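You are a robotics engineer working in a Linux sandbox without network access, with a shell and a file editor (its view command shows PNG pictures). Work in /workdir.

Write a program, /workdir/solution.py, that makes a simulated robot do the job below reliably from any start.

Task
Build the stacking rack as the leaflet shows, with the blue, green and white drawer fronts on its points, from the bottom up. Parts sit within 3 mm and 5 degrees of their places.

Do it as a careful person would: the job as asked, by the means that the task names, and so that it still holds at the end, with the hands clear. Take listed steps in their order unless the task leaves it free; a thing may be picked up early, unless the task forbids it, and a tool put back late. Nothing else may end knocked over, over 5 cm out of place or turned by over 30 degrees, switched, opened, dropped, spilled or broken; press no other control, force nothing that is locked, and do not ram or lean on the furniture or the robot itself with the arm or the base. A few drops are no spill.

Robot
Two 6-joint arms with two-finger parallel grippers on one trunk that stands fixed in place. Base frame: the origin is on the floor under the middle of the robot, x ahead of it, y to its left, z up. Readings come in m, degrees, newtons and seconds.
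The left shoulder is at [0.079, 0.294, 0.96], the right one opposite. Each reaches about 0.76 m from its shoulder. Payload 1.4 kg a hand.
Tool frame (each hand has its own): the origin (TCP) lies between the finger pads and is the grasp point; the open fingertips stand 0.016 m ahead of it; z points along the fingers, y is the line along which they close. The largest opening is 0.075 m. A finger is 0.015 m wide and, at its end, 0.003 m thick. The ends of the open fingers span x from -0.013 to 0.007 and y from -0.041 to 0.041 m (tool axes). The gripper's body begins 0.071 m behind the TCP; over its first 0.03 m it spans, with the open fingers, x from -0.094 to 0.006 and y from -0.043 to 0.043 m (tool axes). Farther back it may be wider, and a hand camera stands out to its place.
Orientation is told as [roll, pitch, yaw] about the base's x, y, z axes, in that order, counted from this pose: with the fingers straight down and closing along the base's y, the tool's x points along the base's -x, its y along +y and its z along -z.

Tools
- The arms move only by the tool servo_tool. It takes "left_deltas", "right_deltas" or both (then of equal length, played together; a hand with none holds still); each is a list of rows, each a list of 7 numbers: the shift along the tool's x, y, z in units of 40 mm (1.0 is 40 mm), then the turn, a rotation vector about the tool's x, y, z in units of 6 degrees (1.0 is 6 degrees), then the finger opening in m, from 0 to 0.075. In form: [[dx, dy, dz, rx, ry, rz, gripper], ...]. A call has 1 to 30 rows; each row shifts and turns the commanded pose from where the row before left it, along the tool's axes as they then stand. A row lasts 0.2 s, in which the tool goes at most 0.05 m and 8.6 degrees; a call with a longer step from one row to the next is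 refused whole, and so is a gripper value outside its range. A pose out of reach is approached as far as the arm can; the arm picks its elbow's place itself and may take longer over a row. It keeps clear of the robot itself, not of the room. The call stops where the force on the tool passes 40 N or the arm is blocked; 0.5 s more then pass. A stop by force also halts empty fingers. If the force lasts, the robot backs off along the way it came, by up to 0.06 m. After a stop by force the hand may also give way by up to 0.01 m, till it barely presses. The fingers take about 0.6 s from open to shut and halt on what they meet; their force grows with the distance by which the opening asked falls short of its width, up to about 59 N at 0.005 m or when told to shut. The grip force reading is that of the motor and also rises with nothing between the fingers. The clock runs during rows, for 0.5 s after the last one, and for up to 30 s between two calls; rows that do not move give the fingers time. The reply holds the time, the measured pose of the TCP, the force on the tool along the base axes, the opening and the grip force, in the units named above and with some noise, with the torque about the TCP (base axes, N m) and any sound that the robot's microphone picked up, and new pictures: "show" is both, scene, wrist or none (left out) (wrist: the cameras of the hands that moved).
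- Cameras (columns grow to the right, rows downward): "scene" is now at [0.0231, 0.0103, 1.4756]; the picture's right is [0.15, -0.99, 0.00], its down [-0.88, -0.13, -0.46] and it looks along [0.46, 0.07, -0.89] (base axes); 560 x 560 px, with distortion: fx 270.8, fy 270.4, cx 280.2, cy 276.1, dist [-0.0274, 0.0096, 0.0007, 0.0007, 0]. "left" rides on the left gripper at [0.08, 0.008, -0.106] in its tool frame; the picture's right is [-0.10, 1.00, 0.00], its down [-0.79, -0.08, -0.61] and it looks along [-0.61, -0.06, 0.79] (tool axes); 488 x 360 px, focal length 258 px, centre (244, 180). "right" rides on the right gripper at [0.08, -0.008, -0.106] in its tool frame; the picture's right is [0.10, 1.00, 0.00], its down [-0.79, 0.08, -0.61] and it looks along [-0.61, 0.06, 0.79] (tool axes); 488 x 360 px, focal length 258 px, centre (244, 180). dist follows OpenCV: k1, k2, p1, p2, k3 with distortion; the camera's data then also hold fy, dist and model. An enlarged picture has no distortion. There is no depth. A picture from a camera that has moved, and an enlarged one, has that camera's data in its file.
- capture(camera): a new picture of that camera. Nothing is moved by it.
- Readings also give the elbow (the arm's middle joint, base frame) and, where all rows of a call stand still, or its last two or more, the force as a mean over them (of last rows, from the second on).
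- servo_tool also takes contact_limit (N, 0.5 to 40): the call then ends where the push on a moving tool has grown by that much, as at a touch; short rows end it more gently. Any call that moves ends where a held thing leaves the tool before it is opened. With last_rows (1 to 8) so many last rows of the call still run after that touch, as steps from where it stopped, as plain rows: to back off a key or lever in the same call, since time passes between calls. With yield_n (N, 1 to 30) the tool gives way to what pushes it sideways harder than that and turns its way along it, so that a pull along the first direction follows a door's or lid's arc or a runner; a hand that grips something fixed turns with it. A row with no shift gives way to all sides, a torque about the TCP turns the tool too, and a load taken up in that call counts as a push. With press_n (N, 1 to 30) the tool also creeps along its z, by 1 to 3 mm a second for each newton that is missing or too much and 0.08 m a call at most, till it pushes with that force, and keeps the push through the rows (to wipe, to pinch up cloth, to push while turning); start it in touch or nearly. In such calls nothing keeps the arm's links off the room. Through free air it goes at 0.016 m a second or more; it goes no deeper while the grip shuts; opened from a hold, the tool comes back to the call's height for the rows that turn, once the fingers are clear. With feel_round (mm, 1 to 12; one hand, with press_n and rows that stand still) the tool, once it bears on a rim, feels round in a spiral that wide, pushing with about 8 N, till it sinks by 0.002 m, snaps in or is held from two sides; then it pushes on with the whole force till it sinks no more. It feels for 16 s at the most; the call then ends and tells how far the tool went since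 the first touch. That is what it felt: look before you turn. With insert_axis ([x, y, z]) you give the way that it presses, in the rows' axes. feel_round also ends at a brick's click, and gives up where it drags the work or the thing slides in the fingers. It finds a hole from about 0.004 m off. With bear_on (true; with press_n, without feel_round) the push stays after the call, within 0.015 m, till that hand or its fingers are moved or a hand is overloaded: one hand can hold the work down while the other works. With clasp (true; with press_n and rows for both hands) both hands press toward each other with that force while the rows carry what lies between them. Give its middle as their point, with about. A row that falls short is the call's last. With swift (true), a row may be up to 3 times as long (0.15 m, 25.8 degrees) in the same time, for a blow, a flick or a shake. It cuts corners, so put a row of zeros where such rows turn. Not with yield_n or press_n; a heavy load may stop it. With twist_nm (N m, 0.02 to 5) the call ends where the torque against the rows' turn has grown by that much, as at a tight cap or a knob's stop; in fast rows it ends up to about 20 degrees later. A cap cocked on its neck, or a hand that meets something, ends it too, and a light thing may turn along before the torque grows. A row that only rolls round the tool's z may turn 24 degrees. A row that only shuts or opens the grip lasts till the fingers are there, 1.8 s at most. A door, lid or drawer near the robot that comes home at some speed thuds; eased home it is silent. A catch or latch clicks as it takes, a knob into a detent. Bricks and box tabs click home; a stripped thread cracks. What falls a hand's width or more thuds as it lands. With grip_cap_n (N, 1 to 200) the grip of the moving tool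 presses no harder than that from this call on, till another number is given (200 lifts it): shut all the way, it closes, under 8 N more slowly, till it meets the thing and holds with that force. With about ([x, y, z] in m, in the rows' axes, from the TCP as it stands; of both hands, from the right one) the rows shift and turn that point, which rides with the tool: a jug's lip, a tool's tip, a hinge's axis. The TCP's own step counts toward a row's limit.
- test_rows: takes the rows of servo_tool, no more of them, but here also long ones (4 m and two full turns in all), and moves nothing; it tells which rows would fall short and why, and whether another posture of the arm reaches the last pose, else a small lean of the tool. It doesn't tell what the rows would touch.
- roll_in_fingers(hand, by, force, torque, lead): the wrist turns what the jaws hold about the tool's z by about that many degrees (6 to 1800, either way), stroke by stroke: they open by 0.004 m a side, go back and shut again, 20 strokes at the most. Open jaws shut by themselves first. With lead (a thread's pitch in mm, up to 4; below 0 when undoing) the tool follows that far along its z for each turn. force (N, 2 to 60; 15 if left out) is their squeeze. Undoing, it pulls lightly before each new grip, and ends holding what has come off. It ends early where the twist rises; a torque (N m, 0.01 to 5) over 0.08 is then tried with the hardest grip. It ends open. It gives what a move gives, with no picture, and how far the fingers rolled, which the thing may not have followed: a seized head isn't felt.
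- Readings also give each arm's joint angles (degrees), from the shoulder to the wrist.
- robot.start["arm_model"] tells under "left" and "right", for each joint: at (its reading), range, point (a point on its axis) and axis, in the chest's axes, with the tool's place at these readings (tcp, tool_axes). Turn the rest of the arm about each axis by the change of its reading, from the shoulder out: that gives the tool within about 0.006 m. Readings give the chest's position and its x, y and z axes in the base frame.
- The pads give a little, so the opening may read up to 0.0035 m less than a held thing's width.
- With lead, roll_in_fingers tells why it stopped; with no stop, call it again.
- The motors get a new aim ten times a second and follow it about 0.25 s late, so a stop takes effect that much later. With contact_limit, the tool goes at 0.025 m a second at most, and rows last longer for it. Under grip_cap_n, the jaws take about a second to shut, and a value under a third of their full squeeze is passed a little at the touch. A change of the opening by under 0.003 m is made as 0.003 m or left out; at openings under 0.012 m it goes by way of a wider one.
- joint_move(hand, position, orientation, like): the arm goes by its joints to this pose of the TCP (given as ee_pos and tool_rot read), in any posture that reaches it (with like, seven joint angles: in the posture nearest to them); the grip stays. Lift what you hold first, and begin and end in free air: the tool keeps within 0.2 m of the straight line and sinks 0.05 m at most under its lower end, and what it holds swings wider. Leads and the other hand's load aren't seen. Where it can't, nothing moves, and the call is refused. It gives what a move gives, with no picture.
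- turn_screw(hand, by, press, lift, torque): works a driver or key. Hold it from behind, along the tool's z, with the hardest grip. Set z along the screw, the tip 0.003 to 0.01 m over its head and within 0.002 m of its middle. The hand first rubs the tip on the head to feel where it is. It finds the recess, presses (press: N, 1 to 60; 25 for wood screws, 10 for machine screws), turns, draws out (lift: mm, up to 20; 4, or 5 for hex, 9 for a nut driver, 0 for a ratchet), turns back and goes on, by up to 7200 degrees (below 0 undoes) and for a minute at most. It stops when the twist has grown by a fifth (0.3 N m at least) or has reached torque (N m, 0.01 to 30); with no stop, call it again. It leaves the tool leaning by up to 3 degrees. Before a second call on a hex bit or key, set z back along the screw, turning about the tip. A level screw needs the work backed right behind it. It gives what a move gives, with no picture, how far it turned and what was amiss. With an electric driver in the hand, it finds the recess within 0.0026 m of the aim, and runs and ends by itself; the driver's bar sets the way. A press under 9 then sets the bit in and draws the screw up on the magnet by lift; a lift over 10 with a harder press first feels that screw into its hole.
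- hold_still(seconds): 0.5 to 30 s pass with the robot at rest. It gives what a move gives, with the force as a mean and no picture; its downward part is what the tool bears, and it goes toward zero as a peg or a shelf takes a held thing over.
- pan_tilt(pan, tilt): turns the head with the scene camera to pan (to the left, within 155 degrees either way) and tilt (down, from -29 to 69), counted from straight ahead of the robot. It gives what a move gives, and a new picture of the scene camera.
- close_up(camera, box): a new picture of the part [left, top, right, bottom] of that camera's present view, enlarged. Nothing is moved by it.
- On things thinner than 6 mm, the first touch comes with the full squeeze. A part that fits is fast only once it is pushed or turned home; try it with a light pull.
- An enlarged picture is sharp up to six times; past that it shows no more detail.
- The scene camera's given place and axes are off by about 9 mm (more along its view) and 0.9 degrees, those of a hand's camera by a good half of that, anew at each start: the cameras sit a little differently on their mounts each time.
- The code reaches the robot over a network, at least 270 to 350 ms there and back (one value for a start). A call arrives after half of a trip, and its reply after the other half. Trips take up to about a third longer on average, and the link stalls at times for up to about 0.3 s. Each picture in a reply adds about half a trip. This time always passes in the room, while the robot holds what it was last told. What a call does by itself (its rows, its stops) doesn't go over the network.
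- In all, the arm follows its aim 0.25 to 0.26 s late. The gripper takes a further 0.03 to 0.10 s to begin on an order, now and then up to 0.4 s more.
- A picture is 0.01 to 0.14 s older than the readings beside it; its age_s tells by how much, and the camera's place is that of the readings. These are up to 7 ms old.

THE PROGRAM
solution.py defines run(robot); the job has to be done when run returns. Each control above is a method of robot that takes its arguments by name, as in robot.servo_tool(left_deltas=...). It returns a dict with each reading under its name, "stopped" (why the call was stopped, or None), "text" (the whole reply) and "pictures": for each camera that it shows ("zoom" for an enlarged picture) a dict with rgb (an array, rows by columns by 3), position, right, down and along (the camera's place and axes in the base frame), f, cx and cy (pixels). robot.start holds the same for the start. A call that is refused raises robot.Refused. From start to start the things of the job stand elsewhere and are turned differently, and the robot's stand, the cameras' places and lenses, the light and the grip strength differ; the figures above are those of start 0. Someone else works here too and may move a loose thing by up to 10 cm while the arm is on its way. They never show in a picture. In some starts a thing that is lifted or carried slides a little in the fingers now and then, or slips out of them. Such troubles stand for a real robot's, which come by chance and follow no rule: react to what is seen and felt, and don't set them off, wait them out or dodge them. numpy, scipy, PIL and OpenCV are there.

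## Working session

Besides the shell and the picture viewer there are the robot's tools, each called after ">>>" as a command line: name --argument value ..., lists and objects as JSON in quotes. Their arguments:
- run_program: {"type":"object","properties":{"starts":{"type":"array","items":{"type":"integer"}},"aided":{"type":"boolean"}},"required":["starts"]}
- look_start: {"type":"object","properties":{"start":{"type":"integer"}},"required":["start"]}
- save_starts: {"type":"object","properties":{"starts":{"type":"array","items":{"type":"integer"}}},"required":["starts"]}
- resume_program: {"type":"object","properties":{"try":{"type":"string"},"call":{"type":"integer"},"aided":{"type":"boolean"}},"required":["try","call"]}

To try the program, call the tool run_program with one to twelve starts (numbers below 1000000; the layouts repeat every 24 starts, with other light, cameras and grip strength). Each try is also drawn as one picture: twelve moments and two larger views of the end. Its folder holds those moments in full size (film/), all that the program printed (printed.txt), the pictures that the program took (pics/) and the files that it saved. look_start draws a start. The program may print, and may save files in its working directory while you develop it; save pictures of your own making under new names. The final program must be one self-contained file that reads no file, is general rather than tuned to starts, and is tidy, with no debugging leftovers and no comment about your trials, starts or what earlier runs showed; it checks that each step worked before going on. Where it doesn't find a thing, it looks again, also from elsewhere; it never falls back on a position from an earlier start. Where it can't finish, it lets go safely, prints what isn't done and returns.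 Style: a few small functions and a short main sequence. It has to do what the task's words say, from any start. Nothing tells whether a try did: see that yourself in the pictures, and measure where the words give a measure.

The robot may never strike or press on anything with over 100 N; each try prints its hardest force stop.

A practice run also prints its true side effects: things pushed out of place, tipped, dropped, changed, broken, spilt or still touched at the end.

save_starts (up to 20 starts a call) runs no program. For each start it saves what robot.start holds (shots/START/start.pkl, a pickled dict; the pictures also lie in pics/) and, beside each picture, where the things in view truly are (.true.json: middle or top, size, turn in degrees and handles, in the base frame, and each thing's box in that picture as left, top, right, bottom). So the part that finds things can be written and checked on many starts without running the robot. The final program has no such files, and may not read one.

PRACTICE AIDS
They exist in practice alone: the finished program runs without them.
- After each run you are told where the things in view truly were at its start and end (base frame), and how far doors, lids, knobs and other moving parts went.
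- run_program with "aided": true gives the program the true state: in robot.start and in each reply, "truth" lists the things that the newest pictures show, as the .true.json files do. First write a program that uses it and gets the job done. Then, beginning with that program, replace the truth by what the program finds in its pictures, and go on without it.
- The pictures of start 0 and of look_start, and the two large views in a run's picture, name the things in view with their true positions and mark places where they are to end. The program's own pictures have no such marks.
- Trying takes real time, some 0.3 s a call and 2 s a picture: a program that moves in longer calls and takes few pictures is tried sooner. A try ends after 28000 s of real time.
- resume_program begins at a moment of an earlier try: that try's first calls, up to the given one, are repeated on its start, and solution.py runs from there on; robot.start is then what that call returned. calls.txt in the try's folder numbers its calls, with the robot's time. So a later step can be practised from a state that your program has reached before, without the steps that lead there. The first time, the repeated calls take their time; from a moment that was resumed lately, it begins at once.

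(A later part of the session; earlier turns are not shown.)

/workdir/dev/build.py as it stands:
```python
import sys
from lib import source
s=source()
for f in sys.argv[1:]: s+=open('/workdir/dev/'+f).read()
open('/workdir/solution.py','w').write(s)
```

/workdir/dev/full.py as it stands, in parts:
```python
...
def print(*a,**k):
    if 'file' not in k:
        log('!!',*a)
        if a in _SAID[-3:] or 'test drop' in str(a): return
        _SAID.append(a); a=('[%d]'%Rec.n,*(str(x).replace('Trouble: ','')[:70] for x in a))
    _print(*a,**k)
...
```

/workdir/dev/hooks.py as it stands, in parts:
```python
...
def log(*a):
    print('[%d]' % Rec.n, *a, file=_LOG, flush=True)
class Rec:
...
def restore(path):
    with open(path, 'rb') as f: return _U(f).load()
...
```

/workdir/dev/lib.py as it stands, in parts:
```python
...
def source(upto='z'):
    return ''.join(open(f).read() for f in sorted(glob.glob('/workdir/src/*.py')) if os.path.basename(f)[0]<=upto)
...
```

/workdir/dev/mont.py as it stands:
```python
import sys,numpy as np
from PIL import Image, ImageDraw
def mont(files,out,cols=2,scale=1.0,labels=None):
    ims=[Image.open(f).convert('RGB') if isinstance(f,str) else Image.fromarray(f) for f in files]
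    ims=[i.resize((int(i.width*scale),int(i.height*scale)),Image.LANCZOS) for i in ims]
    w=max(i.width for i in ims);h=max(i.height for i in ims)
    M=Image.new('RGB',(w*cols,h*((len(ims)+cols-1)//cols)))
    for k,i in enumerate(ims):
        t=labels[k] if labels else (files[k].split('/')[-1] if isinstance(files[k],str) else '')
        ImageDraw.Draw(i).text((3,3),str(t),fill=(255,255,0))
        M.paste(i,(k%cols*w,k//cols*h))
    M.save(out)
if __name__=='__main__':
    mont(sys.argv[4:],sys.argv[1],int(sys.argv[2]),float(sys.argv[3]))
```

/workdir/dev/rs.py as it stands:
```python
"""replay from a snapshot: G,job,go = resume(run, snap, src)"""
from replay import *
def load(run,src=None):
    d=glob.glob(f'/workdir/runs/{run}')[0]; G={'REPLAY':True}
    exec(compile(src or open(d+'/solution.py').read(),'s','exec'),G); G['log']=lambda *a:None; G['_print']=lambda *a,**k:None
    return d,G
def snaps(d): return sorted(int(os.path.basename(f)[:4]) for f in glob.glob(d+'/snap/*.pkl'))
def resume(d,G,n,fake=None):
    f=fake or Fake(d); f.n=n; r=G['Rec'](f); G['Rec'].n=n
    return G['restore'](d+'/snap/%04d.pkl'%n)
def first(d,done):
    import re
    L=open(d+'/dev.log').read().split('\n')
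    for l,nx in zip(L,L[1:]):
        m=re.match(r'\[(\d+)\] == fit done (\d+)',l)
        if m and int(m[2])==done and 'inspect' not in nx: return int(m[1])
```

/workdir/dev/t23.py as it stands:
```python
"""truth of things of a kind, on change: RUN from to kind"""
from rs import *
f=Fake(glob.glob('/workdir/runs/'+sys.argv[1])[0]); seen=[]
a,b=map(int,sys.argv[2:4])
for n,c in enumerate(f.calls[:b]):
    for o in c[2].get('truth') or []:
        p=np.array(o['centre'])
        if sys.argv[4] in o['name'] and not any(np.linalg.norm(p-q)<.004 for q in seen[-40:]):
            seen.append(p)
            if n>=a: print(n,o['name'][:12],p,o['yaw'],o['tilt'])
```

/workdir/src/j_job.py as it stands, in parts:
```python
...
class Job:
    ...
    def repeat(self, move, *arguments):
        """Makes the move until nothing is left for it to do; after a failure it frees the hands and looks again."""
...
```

```bash
cd /workdir/dev; cat full.py; cat vec.py | head -40; cat drop.py; ./sm.sh '050*394'; ./sm.sh '047*398'; ./sm.sh '047*401'
```

```text
def _say(name,text):
    f=globals()[name]
    def g(*a,**k):
        log('>>',name,text(*a,**k),'t=%.0f'%Rec.me.last.get('time',0) if hasattr(Rec.me,'_r') and 'last' in vars(Rec.me) else ''); return f(*a,**k)
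    globals()[name]=g
def _pitch(T): return np.degrees(np.arccos(-T[2,2]))
_say('clasp',lambda hold,part:'%s %s cost %.1f skew %d pitch %.0f at %s grip %s head %.0f'%(hold.arm.side,tag(part),hold.cost,hold.span>hold.width,_pitch(part.pose()@hold.pose),part.pose()[:3,3].round(3),(hold.grips.poses[hold.row][:3,3]/MM).round(),bearing(hold.pose[:,1])/DEG%180-90))
_say('put',lambda arm,frame,seat,*a,**k:'%s %s'%(tag(arm.held),(frame.pose()@seat)[:3,3].round(3)))
_say('tow',lambda arm,rail,p,h,way:'%s %s %s'%(tag(rail),p,way))
_say('drag',lambda hold,part,P:(lambda goal:'%s %d'%((goal-part.pose())[:3,3],(bearing(goal[:,0])-bearing(part.pose()[:,0]))/DEG))(P[-1]))
_say('press',lambda hold,part,seat:tag(part))
_say('release',lambda arm,*a,**k:'width %.1f'%(arm.width/MM))
_say('detect_rack',lambda *a:'')
_misfit=misfit
def misfit(part,seat):
    out=_misfit(part,seat); log('  misfit %.1f %.1f'%(out[0]/MM,out[1]/MM)); return out
_print=print; _SAID=[]
def print(*a,**k):
    if 'file' not in k:
        log('!!',*a)
        if a in _SAID[-3:] or 'test drop' in str(a): return
        _SAID.append(a); a=('[%d]'%Rec.n,*(str(x).replace('Trouble: ','')[:70] for x in a))
    _print(*a,**k)
def _snap(name):
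    f=getattr(Job,name)
    def g(self,*a,**k):
        if name in('fit','move_base','rescue'): snapshot(self)
        log('==',name,'done',sum(s.done() for s in self.steps))
        if name=='inspect': _fronts(self,'wrist')
        out=f(self,*a,**k)
        if name=='inspect': _fronts(self,'head'); log('  offs',*['%s %s'%(tag(s.part),((invert(s.seat)@s.part.local)[:3,3]/MM).round(1)) for s in a[0]],out)
        if name=='survey' and self.world.missing(): log('MISSING',*map(tag,self.world.missing()))
        return out
    setattr(Job,name,g)
def _fronts(job,what):
    p=[s.part for s in job.steps if s.kind=='front' and s.part]
    if not p or p[-1].parent is not job.base: return
    p=p[-1]; t=Rec.seen; k=p.name.split()[0]; s=''
    if k in t and 'base' in t: s='true %s'%((np.array(t[k])-t['base'])@job.base.pose()[:3,:2]*1000).round(1)
    log('FRONT',what,tag(p),(p.local[:2,3]/MM).round(1),s)
for _n in ('inspect','fit','move_base','rescue','survey','seek'): _snap(_n)
_run=run
RESUME=None
def run(robot):
    global RESUME
    robot=Rec(robot)
    try:
        if isinstance(RESUME,list):
            def key(r): return np.ravel([p['position'] for p in (r.get('pictures') or {}).values()] or r['left_ee_pos'])
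            def at(run,n):
                f=open('/workdir/runs/%s/calls.pkl'%run,'rb')
                for _ in range(n+1): c=_pk.load(f)
                k=key(c[2]); return np.abs(k-key(robot.start)).max() if len(k)==len(key(robot.start)) else 1e9
            RESUME='/workdir/runs/%s/snap/%04d.pkl'%min(RESUME,key=lambda r:at(*r)); log(RESUME)
        if RESUME:
            job=restore(RESUME); Rec.base=int(RESUME[-8:-4])
            try: globals().get('PRELUDE',lambda job:0)(job); job.build()
            except Trouble as t: print('Giving up',t)
            finally: job.finish()
        else: _run(robot)
    except Exception:
        log(_tb.format_exc()); print('CRASH',_tb.format_exc()[-200:])
    finally:
        log('END calls',Rec.n,'cpu %.0f'%_tm.process_time())

_adopt=Search.adopt
def _ad(me,p,s):
    _adopt(me,p,s)
    if Rec.n>20: log('>> ADOPT',tag(p),'%.2f/%.0f'%(s.share,s.weight),'table' if s.on_table else 'flat' if s.evidence else 'lean',p.pose()[:3,3].round(3),'tilt %.0f'%np.degrees(np.arccos(p.pose()[2,2].clip(-1,1))))
Search.adopt=_ad
if 'draw_out' in globals():
    _draw=draw_out
    def draw_out(arm):
        a=arm.held.pose(); n=Rec.n; _draw(arm)
        if Rec.n>n: log('!! drew out',((arm.held.pose()-a)[:3,3]@arm.world.base.pose()[:3,:3]*1000).round())
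def vec(arm):
    part=arm.held; base=arm.world.base
    seats=np.concatenate([base.pose()@s.seat@GRIPS[part.kind].turns for s in JOB.steps if s.kind==part.kind]); T=part.pose()
    s=seats[(norm((seats-T)[:,:3,0])+20*norm((seats-T)[:,:3,3])).argmin()]
    l=unit(arm.pose()[:3,1]*(X+Y)); f=np.cross(l,Z); e=(T-s)[:3,3]*1e3; r=to_step(T@invert(s))[3:]/DEG
    return np.array([e@f,e@l,e[2],r[2],r@l]).round(1)
_ch=check_hold
def check_hold(arm,reply,target=None):
    _ch(arm,reply,target)
    v=vec(arm)
    if arm.held.kind in('tie','rail') and np.abs(v[:3]).max()<40: log('  VEC',v)
_build=Job.build
def _b(self):
    global JOB
    JOB=self; return _build(self)
Job.build=_b
# ---- development only: lets go of carried parts at random moments, to try the recovery
_R=None; _COUNT=[None]; DROP_P=dict(post=0.15,rail=0.3,tie=0.4,front=0.2)
_take=take
def take(hold,part):
    global _R
    if _R is None: _R=np.random.default_rng(int(abs(Rec.me.start['left_ee_pos'][0]*1e4+Rec.me.start['right_ee_pos'][1]*1e5+Rec.me.start['pictures']['scene']['position'][0]*1e6)))
    _COUNT[0]=int(_R.integers(11,30)) if _R.random()<DROP_P[part.kind] and not part.tipped() else None
    _take(hold,part)
_ga=Rec.__getattr__
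def _getattr(s,name):
    f=_ga(s,name)
    if name!='servo_tool': return f
    def g(**k):
        arm=next((a for a in globals()['JOB'].arms if a.held and a.side+'_deltas' in k),None) if 'JOB' in globals() else None
        if not arm or _COUNT[0] is None: return f(**k)
        key=arm.side+'_deltas'; rows=np.array(k[key])
        if rows[0,6]>0: _COUNT[0]=None; return f(**k)
        if _COUNT[0]>=len(rows): _COUNT[0]-=len(rows); return f(**k)
        i=_COUNT[0]; _COUNT[0]=None; rows=np.r_[rows[:i+3],np.zeros((2,7))]; rows[i:,6]=0.036
        r=f(**{key:rows.tolist(),'show':'none'}); arm.sense(r); P=arm.held.pose()[:3,3]
        log('!! DROP',tag(arm.held),P.round(2),'from rack %.2f'%norm((P-arm.world.base.pose()[:3,3])[:2]))
        return dict(r,stopped='test drop')
    return g
Rec.__getattr__=_getattr
=== 050_start394
S.. [8]L:ra8 >........ S [31]L:bl1 >.... S {bl1 [-0.3 0.9] true [-0.3 1.4]} [53]L:po15 >..... [71]R:po12 >... [88]L:po13 >.... [105]R:po17 >...... S {bl1 [0.2 1.4] true [-0.3 1.4]} [133]L:ra10 >......... [152]R:ra6 >........... S {bl1 [-0.  1.2] true [-0.3 1.4]} [180]L:gr2 >... S {gr2 [-0.5 -0.3] true [-1.5 -0.3]} [201]L:po18 >..... [220]R:po16 >.... [238]L:po14 >.... [256]R:po19 >..... S {gr2 [-0.6 0.3] true [-1.  0.5]} [282]R:ti5 [291]TOW RA7 [0.03 0.  ] [-0.16 -0.04 -0.  ]  >.. >... S <ra7 0.90/68 table [ 0.72 -0.17 0.74] tilt 0> S {gr2 [-0.7 -0.1] true [-1.  0.5]} [320]R:ra7s <ra7 0.89/38 lean [ 0.7 -0.17 0.76] tilt 179> [323]!! rail lies otherwise than it seemed. S........ [332]!! a rail is out of reach. S.... [338]!! a rail is out of reach. S.... [344]!! a rail is out of reach. S.... [350]!! a rail is out of reach. S.... [356]!! a rail is out of reach. S.... [362]!! a rail is out of reach. S.... [368]!! a rail is out of reach. S.... [374]!! a rail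 is out of reach. S.... [380]!! a rail is out of reach. S.... [386]!! a rail is out of reach. [386]!! Giving up work makes no headway [386]!! Not fitted: green front, rail, rail, white front, tie, tie. END calls 386 cpu 71
=== 047_start398
[30]L:ti4 >.. [44]DRAG [-0.09 -0.02  0.  ] -327  [44]L:ba0 S [78]L:ra10 >........ [96]L:ra8 > [105]!! DROP ra8 [0.35 0.13 0.86] from rack 0.12 S <ra8 0.89/27 lean [0.24 0. 0.76] tilt 176>.. [115]R:ra8 [121]!! right arm fell short: out of reach. S.. [130]R:ra8 >.. S <ra8 0.94/51 lean [ 0.59 -0.31 0.77] tilt 171>.. [154]R:ra8 >.. S <ra8 0.94/60 table [ 0.55 -0.32 0.74] tilt 0> [175]L:ra6 >......... S [199]L:bl1 >... S {bl1 [-0.2 -0.7] true [0. 0.]} [220]L:po12 > [230]!! DROP po12 [0.5  0.05 0.86] from rack 0.19 S <ra9 0.87/57 table [0.51 0.01 0.74] tilt 0> <po12 0.76/19 table [ 0.47 -0.04 0.75] tilt 90> [241]L:po12 >.... [257]L:po17 >.... [273]R:po14 > [281]!! DROP po14 [ 0.45 -0.    0.88] from rack 0.23 S <po14 0.75/18 table [ 0.47 -0.07 0.74] tilt 0> [292]R:po14 >... [308]R:po16 >....... S {bl1 [-0.3 -0.6] true [0. -0.]} [337]L:ra9 >......... [355]R:ra8 >.................. S {bl1 [0. -0.5] true [0. -0.]} [391]L:gr2 >..... S {gr2 [-0.1 -0.9] true [0. -0.]} [416]L:po18 >.... [433]L:po19 > [443]!! DROP po19 [0.55 0.24 0.98] from rack 0.13 S [453]== seek done 11 <po19 0.91/19 lean [0.59 0.27 0.75] tilt 91>...... [459]L:po19s > [469]STOP/SOUND stopped in ro..held thing left the tool; the commanded pose  [470]!! left arm fell short: stopped in row 5 (left hand): held thing left tool; commanded pose S [479]== seek done 11 <po19 0.70/8 table [0.33 0.83 0.75] tilt 90> [540]!! a post is out of reach. S <po19 0.74/6 lean [0.55 0.25 0.91] tilt 91>...... [548]L:po19 [555]!! fingers missed post. S...... [564]L:po19 [567]!! post is not where it was expected.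 S...... [576]L:po19 [580]!! post is not where it was expected. S <po19 0.79/9 lean [0.55 0.25 0.91] tilt 94>...... [589]L:po19 [593]!! post is not where it was expected. S <po19 0.69/3 lean [0.56 0.15 0.91] tilt 82>...... [602]L:po19 [604]!! post is not where it was expected. S...... [612]L:po19 [614]!! post is not where it was expected. S...... [622]L:po19 [624]!! post is not where it was expected. S <po19 0.65/4 table [0.64 0.29 0.75] tilt 90> [632]!! a post is out of reach. [632]!! Giving up: work makes no headway. [632]!! Not fitted: post, post, post, rail, rail, white front, tie, tie. END calls 632 cpu 216
=== 047_start401
[30]L:ti4 >.. [44]DRAG [-0.07 -0.02  0.  ] -335  [44]L:ba0 S [78]L:ra7 >......... [97]R:ra9 >........ S [122]L:bl1 > [131]!! DROP bl1 [0.52 0.3  0.86] from rack 0.16 S <bl1 0.83/28 lean [0.51 0.39 0.74] tilt 6> [141]L:bl1 > [149]STOP/SOUND stopped in ro..held thing left the tool; the commanded pose  [149]!! DROP bl1 [0.51 0.37 0.89] from rack 0.23 S <bl1 0.98/71 table [0.5 0.39 0.74] tilt 0> [159]L:bl1 >.... S {bl1 [1. -0.1] true [1. -0.3]} [181]L:po16 > [191]!! DROP po16 [ 0.47 -0.12  0.86] from rack 0.27 S <po16 0.82/18 lean [ 0.38 -0.18 0.75] tilt 92>........ [202]R:po16 >... S {bl1 [1.2 -0.1] true [1. -0.3]} [228]L:po18 > [238]!! DROP po18 [ 0.51 -0.    0.85] from rack 0.15 S [249]== seek done 4 <po18 0.82/13 lean [ 0.47 -0.05 0.75] tilt 89>...... [279]L:po18 >.......... [310]R:po14 >.... [326]R:po19 >.... S {bl1 [1.3 -0.1] true [1. -0.3]} [350]L:ra6 > [359]!! DROP ra6 [ 0.38 -0.17  0.88] from rack 0.33 S <ra6 0.92/68 table [ 0.29 -0.22 0.74] tilt 0> [370]L:ra6 >........ [387]R:ra8 > [396]!! DROP ra8 [ 0.48 -0.21  0.9 ] from rack 0.36 S <ra8 0.89/62 table [ 0.48 -0.33 0.75] tilt 90> <po15 0.88/32 table [ 0.51 -0.27 0.75] tilt 90> [406]R:po17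 >.. [420]R:po15 >.. S <po15 0.82/26 table [ 0.42 -0.07 0.74] tilt 0> [441]R:ra8 >.. S <ra8 0.93/47 table [ 0.4 -0.14 0.74] tilt 0> [462]R:ra8 > [470]!! DROP ra8 [0.39 0.12 0.9 ] from rack 0.11 S <ra8 0.91/58 table [0.34 0.09 0.75] tilt 90> [481]R:ra8 >.. S <ra8 0.90/70 table [ 0.45 -0.39 0.74] tilt 0> [504]R:ra8 > [512]STOP/SOUND stopped in ro.. held thing left the tool; the commanded pose [512]!! DROP ra8 [ 0.46 -0.38  0.88] from rack 0.52 S <ra8 0.91/70 table [ 0.42 -0.33 0.74] tilt 0> [522]R:ra8 >........... S {bl1 [1.4 0.1] true [1. -0.3]} [548]L:gr2 >..... S {gr2 [-0.5 -0.9] true [-0.2 -1. ]} [572]L:po15 > [583]!! DROP po15 [0.59 0.1  0.89] from rack 0.11 >....... [598]!! post is not where it was expected. S <po15 0.84/28 table [0.57 0.39 0.75] tilt 90> S {gr2 [-4.9 -4.6] true [-5.3 -4.9]} [612]L:po15 >.. S <po15 0.88/31 table [0.51 0.38 0.74] tilt 0> [634]L:gr2 >..... [651]L:po15 >.... [667]L:po17 >.... [684]R:po13 >.... [700]R:po12 >..... S {gr2 [0.1 0.3] true [0. -0.]} [726]L:ra10s >......... [747]R:ra11s > [757]!! DROP ra11 [0.56 0.07 0.98] from rack 0.10 S <ra11 0.87/52 table [0.61 0.03 0.75] tilt 90> [768]R:ra11 >.. S <ra11 0.80/48 table [ 0.45 -0.05 0.74] tilt 0> [791]L:ra11 >......... S {gr2 [0.3 0.3] true [0.1 -0.1]}. S {gr2 [0.3 0.3] true [0.1 -0.1]}. S {gr2 [0.3 0.3] true [0.1 -0.1]}. S {gr2 [0.3 0.3] true [0.1 -0.1]}. S {gr2 [0.3 0.3] true [0.1 -0.1]} [840]L:wh3 >..... S {wh3 [-0.6 -0.1] } [863]L:ti4 > [872]!! DROP ti4 [0.58 0.45 0.95] from rack 0.32 S <ti4 0.97/42 table [0.55 0.52 0.74] tilt 0> [882]L:ti4 >........ [899]!! tie does not sit right. S........ [907]L:wh3 >....... [923]L:ti4 >... [939]L:wh3 >..... [955]!! white front does not sit right. S [963]L:wh3 >.... [977]!! base is not where it was expected. >... S [994]L:wh3 >...... [1012]L:ti4 >.................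 [1041]!! tie does not sit right. S S {wh3 [0.1 0.5] }... [1055]L:ti5 [1062]STOP/SOUND stopped in ro..held thing left the tool; the commanded pose  [1063]!! left arm fell short: stopped in row 8 (left hand): held thing left tool; commanded pose S <ti5 0.84/51 table [0.3 0.19 0.74] tilt 0> [1073]L:ti5 >............................................. [1140]!! base is not where it was expected. >.. S S {wh3 [-4.4 4. ] } [1162]L:wh3 >.... [1178]!! white front does not sit right. S [1186]L:wh3 >...... [1202]!! white front cannot be lined up. >... S [1219]L:wh3 >............... [1254]!! green front has been shifted. >...... [1268]!! white front does not go home. >...... [1283]!! white front does not go home. >... S <wh3 0.97/70 table [0.35 0.38 0.74] tilt 0> [1301]L:wh3 > [1310]!! DROP wh3 [0.47 0.22 0.98] from rack 0.07 S <wh3 0.95/48 lean [0.38 0.27 0.76] tilt 32> [1320]!! a white front is out of reach. S [1326]!! a white front is out of reach. [1326]!! Giving up: work makes no headway. [1326]!! Not fitted: white front, tie. END calls 1326 cpu 279
```

```bash
cd /workdir/dev; tail -3 ../runs/050_start394/calls.txt; sed -n 1,3p ../runs/050_start394/calls.txt; cat > res.py <<'E'
RESUME='/workdir/runs/050_start394/snap/0507.pkl'
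def PRELUDE(job):
    globals()['JOB']=job
E
python3 build.py hooks.py full.py vec.py res.py; grep -n "^50[5-9]\|^ *50[5-9]" ../runs/050_start394/calls.txt
```

```text
571 1277.0 s close_up
572 1277.6 s close_up
573 1278.1 s close_up
1 1.2 s pan_tilt
2 6.3 s servo_tool
3 11.0 s servo_tool
505:505 1216.0 s close_up
506:506 1216.5 s close_up
507:507 1217.0 s close_up
508:508 1224.7 s servo_tool
509:509 1227.3 s servo_tool
```

>>> resume_program --try "050_start394" --call 507 --aided true

```text
start 394: the program ran to its end; ended at 1556 s after 145 calls; force stops 0; side effects: none; picture: runs/051_start394/film.png
truly, at the start (base frame, m): rack base middle [0.508, 0.174, 0.764], turned -85.0 degrees; pointed rail middle [0.307, -0.048, 0.751], turned 179.0 degrees; pointed rail middle [0.484, -0.426, 0.751], turned -102.0 degrees; blue slab front middle [0.477, 0.497, 0.761], turned -87.0 degrees; rack post middle [0.322, -0.236, 0.785], turned -106.0 degrees; rack post middle [0.393, -0.145, 0.785], turned -54.0 degrees; rack post middle [0.57, -0.193, 0.785], turned -92.0 degrees; rack post middle [0.491, -0.236, 0.785], turned -102.0 degrees; pointed rail middle [0.442, -0.11, 0.751], turned 0.0 degrees; pointed rail middle [0.777, -0.149, 0.751], turned -158.0 degrees; green slab front middle [0.595, 0.493, 0.761], turned -90.0 degrees; rack post middle [0.324, -0.294, 0.785], turned -84.0 degrees; rack post middle [0.517, -0.189, 0.785], turned -73.0 degrees; rack post middle [0.436, -0.268, 0.785], turned -88.0 degrees; rack post middle [0.628, -0.205, 0.785], turned -103.0 degrees; pointed rail middle [0.534, -0.057, 0.751], turned -150.0 degrees
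truly, at the end (base frame, m): rack base middle [0.465, 0.209, 0.764], turned -56.0 degrees; pointed rail middle [0.513, 0.138, 0.771], turned -56.0 degrees; pointed rail middle [0.417, 0.279, 0.845], turned -56.0 degrees; blue slab front middle [0.464, 0.208, 0.803], turned -56.0 degrees; rack post middle [0.459, 0.102, 0.891], turned -70.0 degrees; rack post middle [0.459, 0.103, 0.817], turned -114.0 degrees; pointed rail middle [0.512, 0.138, 0.845], turned 124.0 degrees; pointed rail middle [0.512, 0.138, 0.919], turned -56.0 degrees; green slab front middle [0.465, 0.208, 0.877], turned -56.0 degrees; rack post middle [0.364, 0.243, 0.817], turned -9.0 degrees; rack post middle [0.565, 0.174, 0.891], turned 16.0 degrees; rack post middle [0.364, 0.243, 0.891], turned -41.0 degrees; pointed rail middle [0.418, 0.279, 0.771], turned -56.0 degrees; pointed rail middle [0.417, 0.279, 0.919], turned -56.0 degrees; white slab front middle [0.466, 0.209, 0.951], turned -56.0 degrees; tie bar middle [0.412, 0.173, 0.926], turned -56.0 degrees
[145] The rack is built.
```

```bash
cd /workdir/dev; ls ../runs/047_start401/snap | tr '\n' ' '; echo; ls ../runs/047_start390/snap | tr '\n' ' '; echo; ./sm.sh '048*'; ./sm.sh '049*'; ./sm.sh '047*390'; sed -n '/^def leaflet/,$p' ../src/h_plan.py
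```

```text
0030.pkl 0044.pkl 0078.pkl 0095.pkl 0114.pkl 0122.pkl 0141.pkl 0159.pkl 0174.pkl 0181.pkl 0202.pkl 0220.pkl 0228.pkl 0279.pkl 0309.pkl 0326.pkl 0342.pkl 0350.pkl 0370.pkl 0386.pkl 0406.pkl 0420.pkl 0441.pkl 0462.pkl 0481.pkl 0504.pkl 0522.pkl 0540.pkl 0548.pkl 0565.pkl 0572.pkl 0606.pkl 0612.pkl 0634.pkl 0651.pkl 0667.pkl 0683.pkl 0700.pkl 0718.pkl 0726.pkl 0746.pkl 0768.pkl 0791.pkl 0809.pkl 0816.pkl 0822.pkl 0828.pkl 0834.pkl 0840.pkl 0856.pkl 0863.pkl 0882.pkl 0907.pkl 0923.pkl 0939.pkl 0963.pkl 0994.pkl 1012.pkl 1049.pkl 1055.pkl 1073.pkl 1156.pkl 1162.pkl 1186.pkl 1219.pkl 1301.pkl 1320.pkl 1326.pkl 
0030.pkl 0045.pkl 0062.pkl 0096.pkl 0113.pkl 0130.pkl 0137.pkl 0151.pkl 0158.pkl 0174.pkl 0191.pkl 0208.pkl 0223.pkl 0231.pkl 0245.pkl 0252.pkl 0267.pkl 0289.pkl 0312.pkl 0336.pkl 0357.pkl 0373.pkl 0381.pkl 0396.pkl 0403.pkl 0421.pkl 0437.pkl 0451.pkl 0468.pkl 0491.pkl 0510.pkl 0518.pkl 0536.pkl 0581.pkl 0595.pkl 0605.pkl 0628.pkl 0643.pkl 0650.pkl 0668.pkl 0698.pkl 0705.pkl 0722.pkl 0729.pkl 0749.pkl 0768.pkl 0789.pkl 0795.pkl 0820.pkl 0844.pkl 0865.pkl 0892.pkl 0908.pkl 0927.pkl 0937.pkl 0950.pkl 0962.pkl 0973.pkl 0984.pkl 0995.pkl 1010.pkl 1026.pkl 1036.pkl 1047.pkl 
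=== 048_start401
S [7]== seek done 14 <po15 0.73/16 table [ 0.83 -0.33 0.74] tilt 0> <po17 0.79/17 table [0.96 0.73 0.75] tilt 90> {gr2 [0.2 0.4] true [0.1 -0.1]} S [81]== seek done 13 <po17 0.89/15 table [0.98 0.75 0.75] tilt 90> [190]MISSING po15. S [197]== seek done 14 <po15 0.84/13 lean [0.61 0.16 0.93] tilt 95> <po17 0.78/15 table [0.96 0.82 0.75] tilt 90>.... [282]!! seat for a post is out of reach. S [290]== seek done 14 <po15 0.76/14 table [0.93 0.75 0.75] tilt 90> <po17 0.89/14 table [0.95 0.7 0.75] tilt 90> [369]!! seat for a post is out of reach. S [377]== seek done 14 <po15 0.80/15 lean [0.86 0.05 0.75] tilt 89> <po17 0.70/10 table [0.94 0.04 0.75] tilt 90>.... [407]!! seat for a post is out of reach. S <po15 0.73/5 lean [0.55 0.22 0.86] tilt 5> <po17 0.70/3 lean [0.65 0.1 0.93] tilt 90>........ [415]!! seat for a post is out of reach. S........ [421]!! seat for a post is out of reach. S........ [427]!! seat for a post is out of reach. S........ [433]!! seat for a post is out of reach. S........ [439]!! seat for a post is out of reach. S........ [445]!! seat for a post is out of reach. S........ [451]!! seat for a post is out of reach. S........ [457]!! seat for a post is out of reach. [457]!! Giving up work makes no headway [457]!! Not fitted: post, post, white front, tie, tie. END calls 457 cpu 627
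=== 049_start390
S [7]== seek done 16 [116]MISSING ra8 {wh3 [1.5 2.4] } S [123]MISSING ra8 [123]L:wh3 > [135]!! CRASH ns for s in JOB.steps if s.kind==part.kind]); T=part.pose() END calls 135 cpu 65
=== 047_start390
[30]L:ti4 >.. [45]L:ti5 >... [62]DRAG [-0.08 -0.02 -0.  ] 33  [62]L:ba0 S [96]L:ra11 >........ [113]L:ra10 >......... S [137]L:bl1 >... S {bl1 [-1.1 1.1] true [-1.6 1.2]} [158]L:po15 >.... [175]R:po17 >..... [193]L:po14 >... [208]L:po12 >.... S {bl1 [-1.2 1.5] true [-1.6 1.2]} [231]L:bl1 >... S {bl1 [-0.8 1. ] true [-0.8 0.6]} [252]R:ra9 >........ [269]L:ra7 > [278]!! DROP ra7 [0.6  0.1  0.91] from rack 0.18 S <ra7 0.95/52 lean [0.62 0.04 0.76] tilt 172>.. [289]L:ra7 >.. S <ra7 0.97/42 lean [ 0.55 -0.09 0.76] tilt 174>.. [312]R:ra7 >.. S <ra7 0.98/44 lean [ 0.43 -0.34 0.76] tilt 179>.. [336]R:ra7 >.. S <ra7 0.93/59 table [ 0.46 -0.33 0.74] tilt 0> [357]R:ra7 >......... S {bl1 [-0.6 1.4] true [-0.8 0.6]} [381]L:gr2 >.... S {gr2 [-1.2 -0.9] true [-2.1 -1. ]} [403]L:po16 >... [422]R:po13 >... [437]R:po19 >.. [453]L:po19 >... [469]R:po18 > [480]!! DROP po18 [0.58 0.11 0.91] from rack 0.16 S <po18 0.81/24 table [0.58 0.09 0.74] tilt 0> [491]R:po18 >...... S {gr2 [-1.1 -0.8] true [-1.4 -1.6]} [518]R:ra8 >.......... [538]L:ra6s > [547]!! DROP ra6 [0.57 0.22 0.96] from rack 0.11 S [557]== seek done 15 <ra6 0.96/65 table [0.61 0.22 0.76] tilt 138> [581]L:ra6 [587]!! fingers missed rail. S [595]L:ra6 <ra6 0.95/41 table [0.62 0.22 0.75] tilt 90> [597]!! rail lies otherwise than it seemed. S [605]L:ra6 >... S <ra6 0.95/62 table [0.57 0.48 0.74] tilt 0> [628]L:ra6 >........ S {gr2 [-1. -0.7] true [-1.4 -1.5]} [650]L:wh3 > [658]!! DROP wh3 [0.46 0.21 0.98] from rack 0.00 S <wh3 0.99/46 lean [0.45 0.24 0.92] tilt 18> [668]L:wh3 >........... S {wh3 [1.1 2.4] } [705]L:wh3 >.....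 S {wh3 [0.6 -0.6] } [729]L:ti5 > [739]!! DROP ti5 [0.5  0.09 0.99] from rack 0.13 S <ti5 0.91/68 table [ 0.4 -0.03 0.74] tilt 0> [749]L:ti4 >........ [768]L:ti5 > [779]!! DROP ti5 [0.41 0.18 0.94] from rack 0.06 S <ti5 0.89/63 table [0.34 0.13 0.74] tilt 0> S {wh3 [1.2 5.1] } [795]L:wh3 >..... [812]!! white front does not sit right. S [820]L:wh3 >.... [836]!! white front does not sit right. S [844]L:wh3 > [855]!! DROP wh3 [0.46 0.22 0.98] from rack 0.00 S [865]>> detect_rack  t=0 <wh3 0.99/53 lean [0.46 0.21 0.93] tilt 2> [865]L:wh3 > [876]!! base is not where it was expected. >.. S [892]>> detect_rack  t=0 [892]L:wh3 >.... [908]L:ti5 > [917]STOP/SOUND stopped in ro..held thing left the tool; the commanded pose  [917]!! DROP ti5 [0.37 0.13 0.89] from rack 0.12 S <ti5 0.98/17 lean [0.38 0.14 0.76] tilt 68>.. [927]L:ti5 <ti5 0.75/5 flat [0.38 0.15 0.75] tilt 0> [929]!! tie lies otherwise than it seemed. S <ti5 0.80/13 lean [0.38 0.17 0.94] tilt 65>.. [937]R:ti5 [941]!! tie is not where it was expected. S <ti5 0.81/30 lean [0.37 0.16 0.77] tilt 62>.. [950]R:ti5 [953]!! tie is not where it was expected. S <ti5 0.78/20 lean [0.36 0.16 0.78] tilt 62>.. [962]L:ti5 [965]!! tie is not where it was expected. S <ti5 0.77/8 lean [0.37 0.17 0.91] tilt 28>.. [973]L:ti5 [976]!! tie is not where it was expected. S <ti5 0.91/13 lean [0.37 0.15 0.78] tilt 64>.. [984]L:ti5 [987]!! left hand would knock against rack. S <ti5 0.78/12 lean [0.38 0.17 0.94] tilt 67>.. [995]L:ti5 [1002]!! fingers missed tie. S.... [1010]L:wh3 >..... [1026]L:ti5 [1028]!! tie is not where it was expected. S [1036]>> detect_rack  t=0 <ti5 0.92/21 lean [0.39 0.16 0.93] tilt 36>.. [1036]L:ti5 [1039]!! tie is not where it was expected. S <ti5 0.84/15 lean [0.39 0.17 0.78] tilt 31>.. [1047]L:ti5 [1049]!! tie is not where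 it was expected. [1049]!! Giving up: work makes no headway. [1050]!! Not fitted: white front, tie. END calls 1050 cpu 174
def leaflet():
    """The steps in the leaflet's order, in groups that are checked together; among like parts the order is free.

    A group begins with the parts that its work rests on or may shift.
    """
    groups, below = [], []
    for name, z in zip(FRONTS, (20, 94, 168)):
        rails, front = [Step('rail', x, 0, z, 90) for x in (-85, 85)], Step(name, 0, 0, z + 22)
        groups += [[*below, *rails], [*rails, front], [front, *(Step('post', x, y, z + 12) for x, y in PINS)]]
        below = groups[-1]
    groups[-1][1:] = [Step('tie', 0, y, 180) for y in (-64, 64)]
    return groups


# ---------------------------------------------------------------- plans

class Hold:
    """One arm and one grip: the cheapest in a table of costs by arm, turn of the part and grip."""

    def __init__(self, arms, grips, costs):
        self.side, twist, self.row = cheapest(costs)
        self.arm, self.grips, self.cost = arms[self.side], grips, costs.min()
        self.turn, self.width, self.span = grips.turns[twist], grips.widths[self.row], grips.spans[self.row]
        self.pose, self.entry = self.turn @ grips.poses[self.row], self.turn @ grips.entries[self.row]

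    def only(self, costs):
        """The table with nothing left in it but this arm and grip."""
        kept = np.full_like(costs, np.inf)
        kept[self.side, :, self.row] = costs[self.side, :, self.row]
        return kept

    def space(self, poses, gape=GAPE):
        """What the arm takes up when it holds the part at the poses."""
        return self.arm.space(self.arm.joints(poses @ self.pose), self.width + gape).reshape(-1, 4)

    def entry_space(self, pose):
        """What the arm and the swinging part take up as the part is gripped."""
        swing = ground(self.grips.shape, pose @ self.turn @ self.grips.swings[self.row, 1:], 5 * MM)
        return np.r_[self.arm.space(self.arm.joints(pose @ self.entry), self.span + GAPE),
                     swing if self.span > self.width else NO_BALLS]


# A way to rake a rail. With a use, the tie first has to be laid so that it can be taken for that.
Pull = collections.namedtuple('Pull', 'cost rail point heading way tie hold space use', defaults=[None] * 8)


def free_spots(world, shape, rest, solids, avoid, random):
    """Poses on the table that are clear of the solids and of the balls to avoid, and the gap around each."""
    x, y, heading = random.uniform((0.2, -0.7, 0), (0.7, 0.95, 2 * np.pi), (int(3000 * len(shape.ground) ** 0.7), 3)).T
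    spots = world.table.pose() @ shift(x, y) @ turn(2, heading) @ rest
    balls = place_balls(spots, shape.ground)
    edge = np.minimum(world.inland[cells(balls)], world.leeway[cells(balls)]) - 10 * MM
    gaps = (np.minimum(edge, solids.distance(balls[..., :3], 0.07)) - balls[..., 3]).min(1)
    top, avoid = world.table.pose()[2, 3] + shape.edges[:, 2].max(), np.r_[avoid, world.shunned]
    for ball in avoid[avoid[:, 2] - avoid[:, 3] < top + 10 * MM]:
        near = np.flatnonzero((gaps > 0) & (norm(spots[:, :2, 3] - ball[:2]) < 0.2))
        across = np.maximum(norm(balls[near, :, :2] - ball[:2]) - balls[near, :, 3], 0).min(1)
        gaps[near] = np.minimum(gaps[near], np.hypot(across, max(ball[2] - top, 0)) - ball[3] + 4 * MM)
    kept = np.flatnonzero(gaps > 12 * MM)[:500]
    return spots[kept], gaps[kept]


def trail(pose, point, ways, slowness):
    """Poses through which a part swings into line as it is pulled along each way by one of its points."""
    ways = ways[..., None, :] * np.linspace(0, 1, 9)[:, None]
    first = bearing(-pose[:3, :2] @ point) - bearing(-ways[..., -1:, :])
    lag = np.tan(first / 2)
    angles = 2 * (np.arctan(lag * np.exp(-norm(ways) / slowness)) - np.arctan(lag))
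    return shift(ways[..., 0], ways[..., 1]) @ pose @ shift(*point) @ turn(2, angles) @ shift(*-point)


def hook_pose(rail, point, heading):
    """A tie's pose, sloping down along the heading, with its far hole on the rail's point."""
    return upright(rail @ shift(*point, 16 * MM)) @ turn(2, heading) @ turn(1, 10 * DEG) @ shift(-85 * MM)
```

```bash
cd /workdir/dev; cat > res.py <<'E'
RESUME=[('047_start401',718),('047_start390',698),('047_start398',433)]
def PRELUDE(job):
    globals()['JOB']=job
    g = job.groups
    for i in (1,4,7): g[i] = [*[s for s in g[i-1] if s.kind=='rail'], *g[i]]
    for i in (3,6): g[i] = [*g[i-1], *g[i][1:]]
    for x in g: log([s.name[:2] for s in x])
    if Rec.base==718: job.repeat(job.fit, g[5])
    if Rec.base==698: job.repeat(job.fit, g[7])
E
python3 build.py hooks.py full.py vec.py res.py; python3 - <<'E'
import sys
sys.path.insert(0,'.')
REPLAY=True
from lib import source
exec(source()+open('hooks.py').read())
job=restore('/workdir/runs/047_start401/snap/0718.pkl')
for x in job.groups: print([s.name[:2] for s in x])
E
```

```text
['ra', 'ra']
['bl']
['bl', 'po', 'po', 'po', 'po']
['bl', 'ra', 'ra']
['gr']
['gr', 'po', 'po', 'po', 'po']
['gr', 'ra', 'ra']
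['wh']
['wh', 'ti', 'ti']
```

>>> resume_program --try "047_start401" --call 718 --aided true

```text
start 401: the program ran to its end; ended at 2731 s after 401 calls; force stops 0; side effects: none; picture: runs/052_start401/film.png
truly, at the start (base frame, m): rack base middle [0.556, 0.17, 0.764], turned 172.0 degrees; pointed rail middle [0.298, -0.217, 0.751], turned 166.0 degrees; pointed rail middle [0.367, -0.101, 0.751], turned 4.0 degrees; blue slab front middle [0.464, 0.514, 0.761], turned -90.0 degrees; rack post middle [0.369, -0.218, 0.785], turned -83.0 degrees; rack post middle [0.514, -0.202, 0.785], turned -53.0 degrees; rack post middle [0.43, -0.236, 0.785], turned -55.0 degrees; rack post middle [0.517, -0.256, 0.785], turned -87.0 degrees; pointed rail middle [0.463, -0.046, 0.751], turned -19.0 degrees; pointed rail middle [0.407, -0.381, 0.751], turned -96.0 degrees; green slab front middle [0.599, 0.475, 0.761], turned -96.0 degrees; rack post middle [0.371, -0.269, 0.785], turned -56.0 degrees; rack post middle [0.42, -0.288, 0.785], turned -91.0 degrees; rack post middle [0.573, -0.22, 0.785], turned -93.0 degrees; rack post middle [0.538, -0.295, 0.785], turned -80.0 degrees; pointed rail middle [0.591, -0.11, 0.751], turned 3.0 degrees
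truly, at the end (base frame, m): rack base middle [0.489, 0.152, 0.764], turned -165.0 degrees; pointed rail middle [0.571, 0.174, 0.845], turned -165.0 degrees; pointed rail middle [0.571, 0.174, 0.771], turned 15.0 degrees; blue slab front middle [0.488, 0.152, 0.803], turned -165.0 degrees; rack post middle [0.588, 0.112, 0.817], turned 148.0 degrees; rack post middle [0.555, 0.236, 0.891], turned -53.0 degrees; rack post middle [0.554, 0.236, 0.817], turned 75.0 degrees; pointed rail middle [0.407, 0.131, 0.771], turned 15.0 degrees; pointed rail middle [0.406, 0.131, 0.845], turned 15.0 degrees; green slab front middle [0.501, 0.447, 0.761], turned 96.0 degrees; rack post middle [0.39, 0.192, 0.891], turned 94.0 degrees; rack post middle [0.423, 0.069, 0.817], turned 57.0 degrees; rack post middle [0.39, 0.192, 0.817], turned -21.0 degrees; rack post middle [0.423, 0.069, 0.891], turned 12.0 degrees; pointed rail middle [0.591, -0.11, 0.751], turned 3.0 degrees; pointed rail middle [0.736, -0.103, 0.751], turned -111.0 degrees
[14] a post was not to be seen.
[29] the post is not where it was expected.
[165] a post is out of reach.
[348] the fingers missed the post.
[349] the left arm has no clear path.
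[361] the post is not where it was expected.
[370] a post is out of reach.
[400] Giving up the work makes no headway
[401] Not fitted: green front, post, rail, rail, white front, tie, tie.
```

>>> resume_program --try "047_start390" --call 698 --aided true

```text
start 390: the program ran to its end; ended at 2024 s after 158 calls; force stops 0; side effects: none; picture: runs/053_start390/film.png
truly, at the start (base frame, m): rack base middle [0.547, 0.224, 0.764], turned -89.0 degrees; pointed rail middle [0.362, 0.011, 0.751], turned -9.0 degrees; pointed rail middle [0.397, -0.354, 0.751], turned 127.0 degrees; blue slab front middle [0.513, 0.502, 0.761], turned -90.0 degrees; rack post middle [0.366, -0.168, 0.785], turned -110.0 degrees; rack post middle [0.551, -0.073, 0.785], turned -117.0 degrees; rack post middle [0.629, -0.059, 0.785], turned -122.0 degrees; rack post middle [0.717, -0.099, 0.785], turned -56.0 degrees; pointed rail middle [0.456, -0.027, 0.751], turned 27.0 degrees; pointed rail middle [0.673, 0.19, 0.751], turned -174.0 degrees; green slab front middle [0.635, 0.485, 0.761], turned -82.0 degrees; rack post middle [0.341, -0.256, 0.785], turned -92.0 degrees; rack post middle [0.483, -0.254, 0.785], turned -104.0 degrees; rack post middle [0.536, -0.207, 0.785], turned -102.0 degrees; rack post middle [0.742, -0.221, 0.785], turned -80.0 degrees; pointed rail middle [0.639, 0.008, 0.751], turned -77.0 degrees
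truly, at the end (base frame, m): rack base middle [0.469, 0.207, 0.764], turned -54.0 degrees; pointed rail middle [0.52, 0.138, 0.771], turned 126.0 degrees; pointed rail middle [0.52, 0.138, 0.845], turned 126.0 degrees; blue slab front middle [0.469, 0.206, 0.803], turned -54.0 degrees; rack post middle [0.571, 0.176, 0.891], turned -51.0 degrees; rack post middle [0.367, 0.238, 0.891], turned -6.0 degrees; pointed rail middle [0.419, 0.276, 0.771], turned 126.0 degrees; pointed rail middle [0.419, 0.276, 0.919], turned -54.0 degrees; green slab front middle [0.47, 0.207, 0.877], turned -54.0 degrees; rack post middle [0.368, 0.238, 0.817], turned -118.0 degrees; rack post middle [0.467, 0.101, 0.891], turned -42.0 degrees; rack post middle [0.467, 0.101, 0.817], turned -43.0 degrees; pointed rail middle [0.419, 0.276, 0.845], turned -54.0 degrees; pointed rail middle [0.519, 0.139, 0.919], turned -54.0 degrees; white slab front middle [0.469, 0.207, 0.951], turned -54.0 degrees; tie bar middle [0.521, 0.245, 0.926], turned 126.0 degrees
[23] the left arm fell short: stopped in row 4 (left hand): the held thing 
[158] The rack is built.
```

```bash
cd /workdir/dev; ./sm.sh '052*'; ./sm.sh '053*'; python3 t23.py 052_start401 0 400 post | cut -c1-220 | head -30
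```

```text
=== 052_start401
S [8]== seek done 13 [8]MISSING po15 {gr2 [0.1 0.3] true [0. -0.]} S [14]MISSING po15 [14]== seek done 13 [14]!! a post was not to be seen. S [20]MISSING po15 [20]== seek done 13 [20]!! a post was not to be seen. S <po15 0.77/8 lean [0.6 0.1 0.89] tilt 84>.. [26]L:po15 [29]!! post is not where it was expected. S <po15 0.73/3 lean [0.7 0.13 0.75] tilt 23>.. [38]L:gr2 >.. [52]L:po15 [55]!! post is not where it was expected. S [64]L:po15 [68]!! post is not where it was expected. S [77]L:po15 [81]!! post is not where it was expected. S [90]== seek done 12 [90]MISSING po15 [90]L:gr2 >.... S [112]MISSING po15 S [118]MISSING po15 {gr2 [2.4 4.1] true [2. 3.6]} S [124]MISSING po15 [124]L:gr2 >.... S [147]MISSING po15 [147]== seek done 13 [147]!! a post was not to be seen. S [153]MISSING po15 [153]== seek done 13 [153]!! a post was not to be seen. S [159]MISSING po15 [159]== seek done 13 [159]!! a post was not to be seen. S <po15 0.70/3 lean [0.69 0.13 0.74] tilt 12>.. [165]!! a post is out of reach. S <po15 0.73/6 lean [0.69 0.13 0.74] tilt 13> [171]L:gr2 >.. S [195]L:po15 [198]!! post is not where it was expected. S <po15 0.67/2 lean [0.73 0.12 0.75] tilt 3> [207]!! a post is out of reach. S [213]== seek done 12 [213]MISSING po15 [213]L:gr2 >.... S [235]MISSING po15 [235]== seek done 13 [235]!! a post was not to be seen. S [241]MISSING po15 [241]== seek done 13 [241]!! a post was not to be seen. S [247]MISSING po15 [247]== seek done 13 [247]!! a post was not to be seen. S <po15 0.77/4 lean [0.69 0.29 0.76] tilt 89>.. [253]L:po15 [258]!! post is not where it was expected. S <po15 0.68/1 lean [0.71 0.14 0.75] tilt 25>.. [267]L:gr2 >.. [282]L:po15 [284]!! post is not where it was expected. S [293]== seek done 12 [293]MISSING po15 [293]L:gr2 >.... S [315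]MISSING po15 [315]== seek done 13 [315]!! a post was not to be seen. S [321]MISSING po15 [321]== seek done 13 [321]!! a post was not to be seen. S [327]MISSING po15 [327]== seek done 13 [327]!! a post was not to be seen. S <po15 0.68/5 table [0.74 0.14 0.75] tilt 90> [333]!! a post is out of reach. S <po15 0.75/3 lean [0.7 0.22 0.76] tilt 80>.. [339]L:po15 [348]!! fingers missed post. S [349]!! left arm has no clear path. S <po15 0.70/4 lean [0.59 0.12 0.89] tilt 92>.. [358]L:po15 [361]!! post is not where it was expected. S <po15 0.76/4 lean [0.73 0.14 0.77] tilt 101>.. [370]!! a post is out of reach. S <po15 0.76/5 lean [0.63 0.13 0.85] tilt 86> [376]L:po15 [378]!! post is not where it was expected. S [386]L:gr2 >.. [400]!! Giving up work makes no headway [401]!! Not fitted: green front, post, rail, rail, white front, tie, tie. END calls 401 cpu 365
=== 053_start390
S [7]== seek done 16 [7]MISSING ra8 {wh3 [1. 2.4] true [0.4 0.9]} S [13]MISSING ra8 [13]L:wh3 > [22]STOP/SOUND stopped in ro..held thing left the tool; the commanded pose  [23]!! left arm fell short: stopped in row 4 (left hand): held thing left tool; commanded pose S [32]>> detect_rack  t=0 <wh3 0.97/48 lean [0.47 0.22 0.93] tilt 12> [32]MISSING ra8 [32]L:wh3 >.. S <ra8 0.91/32 lean [0.55 0.12 0.88] tilt 9>.. [54]L:ra8 >......... [71]L:wh3 >...... S {wh3 [0.1 2.6] true [0.2 2.4]} [96]L:wh3 >.... S {wh3 [0.2 0.2] true [-0.2 0.2]} [118]L:ti5 >....... [135]L:ti4 >........ S {wh3 [0.3 -0. ] true [-0.2 0.2]} [158]!! The rack is built. END calls 158 cpu 31
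0 rack post [0.588 0.113 0.817] 148.0 0
0 rack post [0.554 0.235 0.891] -54.0 0
0 rack post [0.554 0.236 0.817] 74.0 0
0 rack post [0.619 0.17  0.751] -165.0 90
0 rack post [0.39  0.193 0.891] 93.0 0
0 rack post [0.423 0.069 0.817] 57.0 0
0 rack post [0.39  0.192 0.817] -21.0 0
0 rack post [0.423 0.069 0.891] 12.0 0
```

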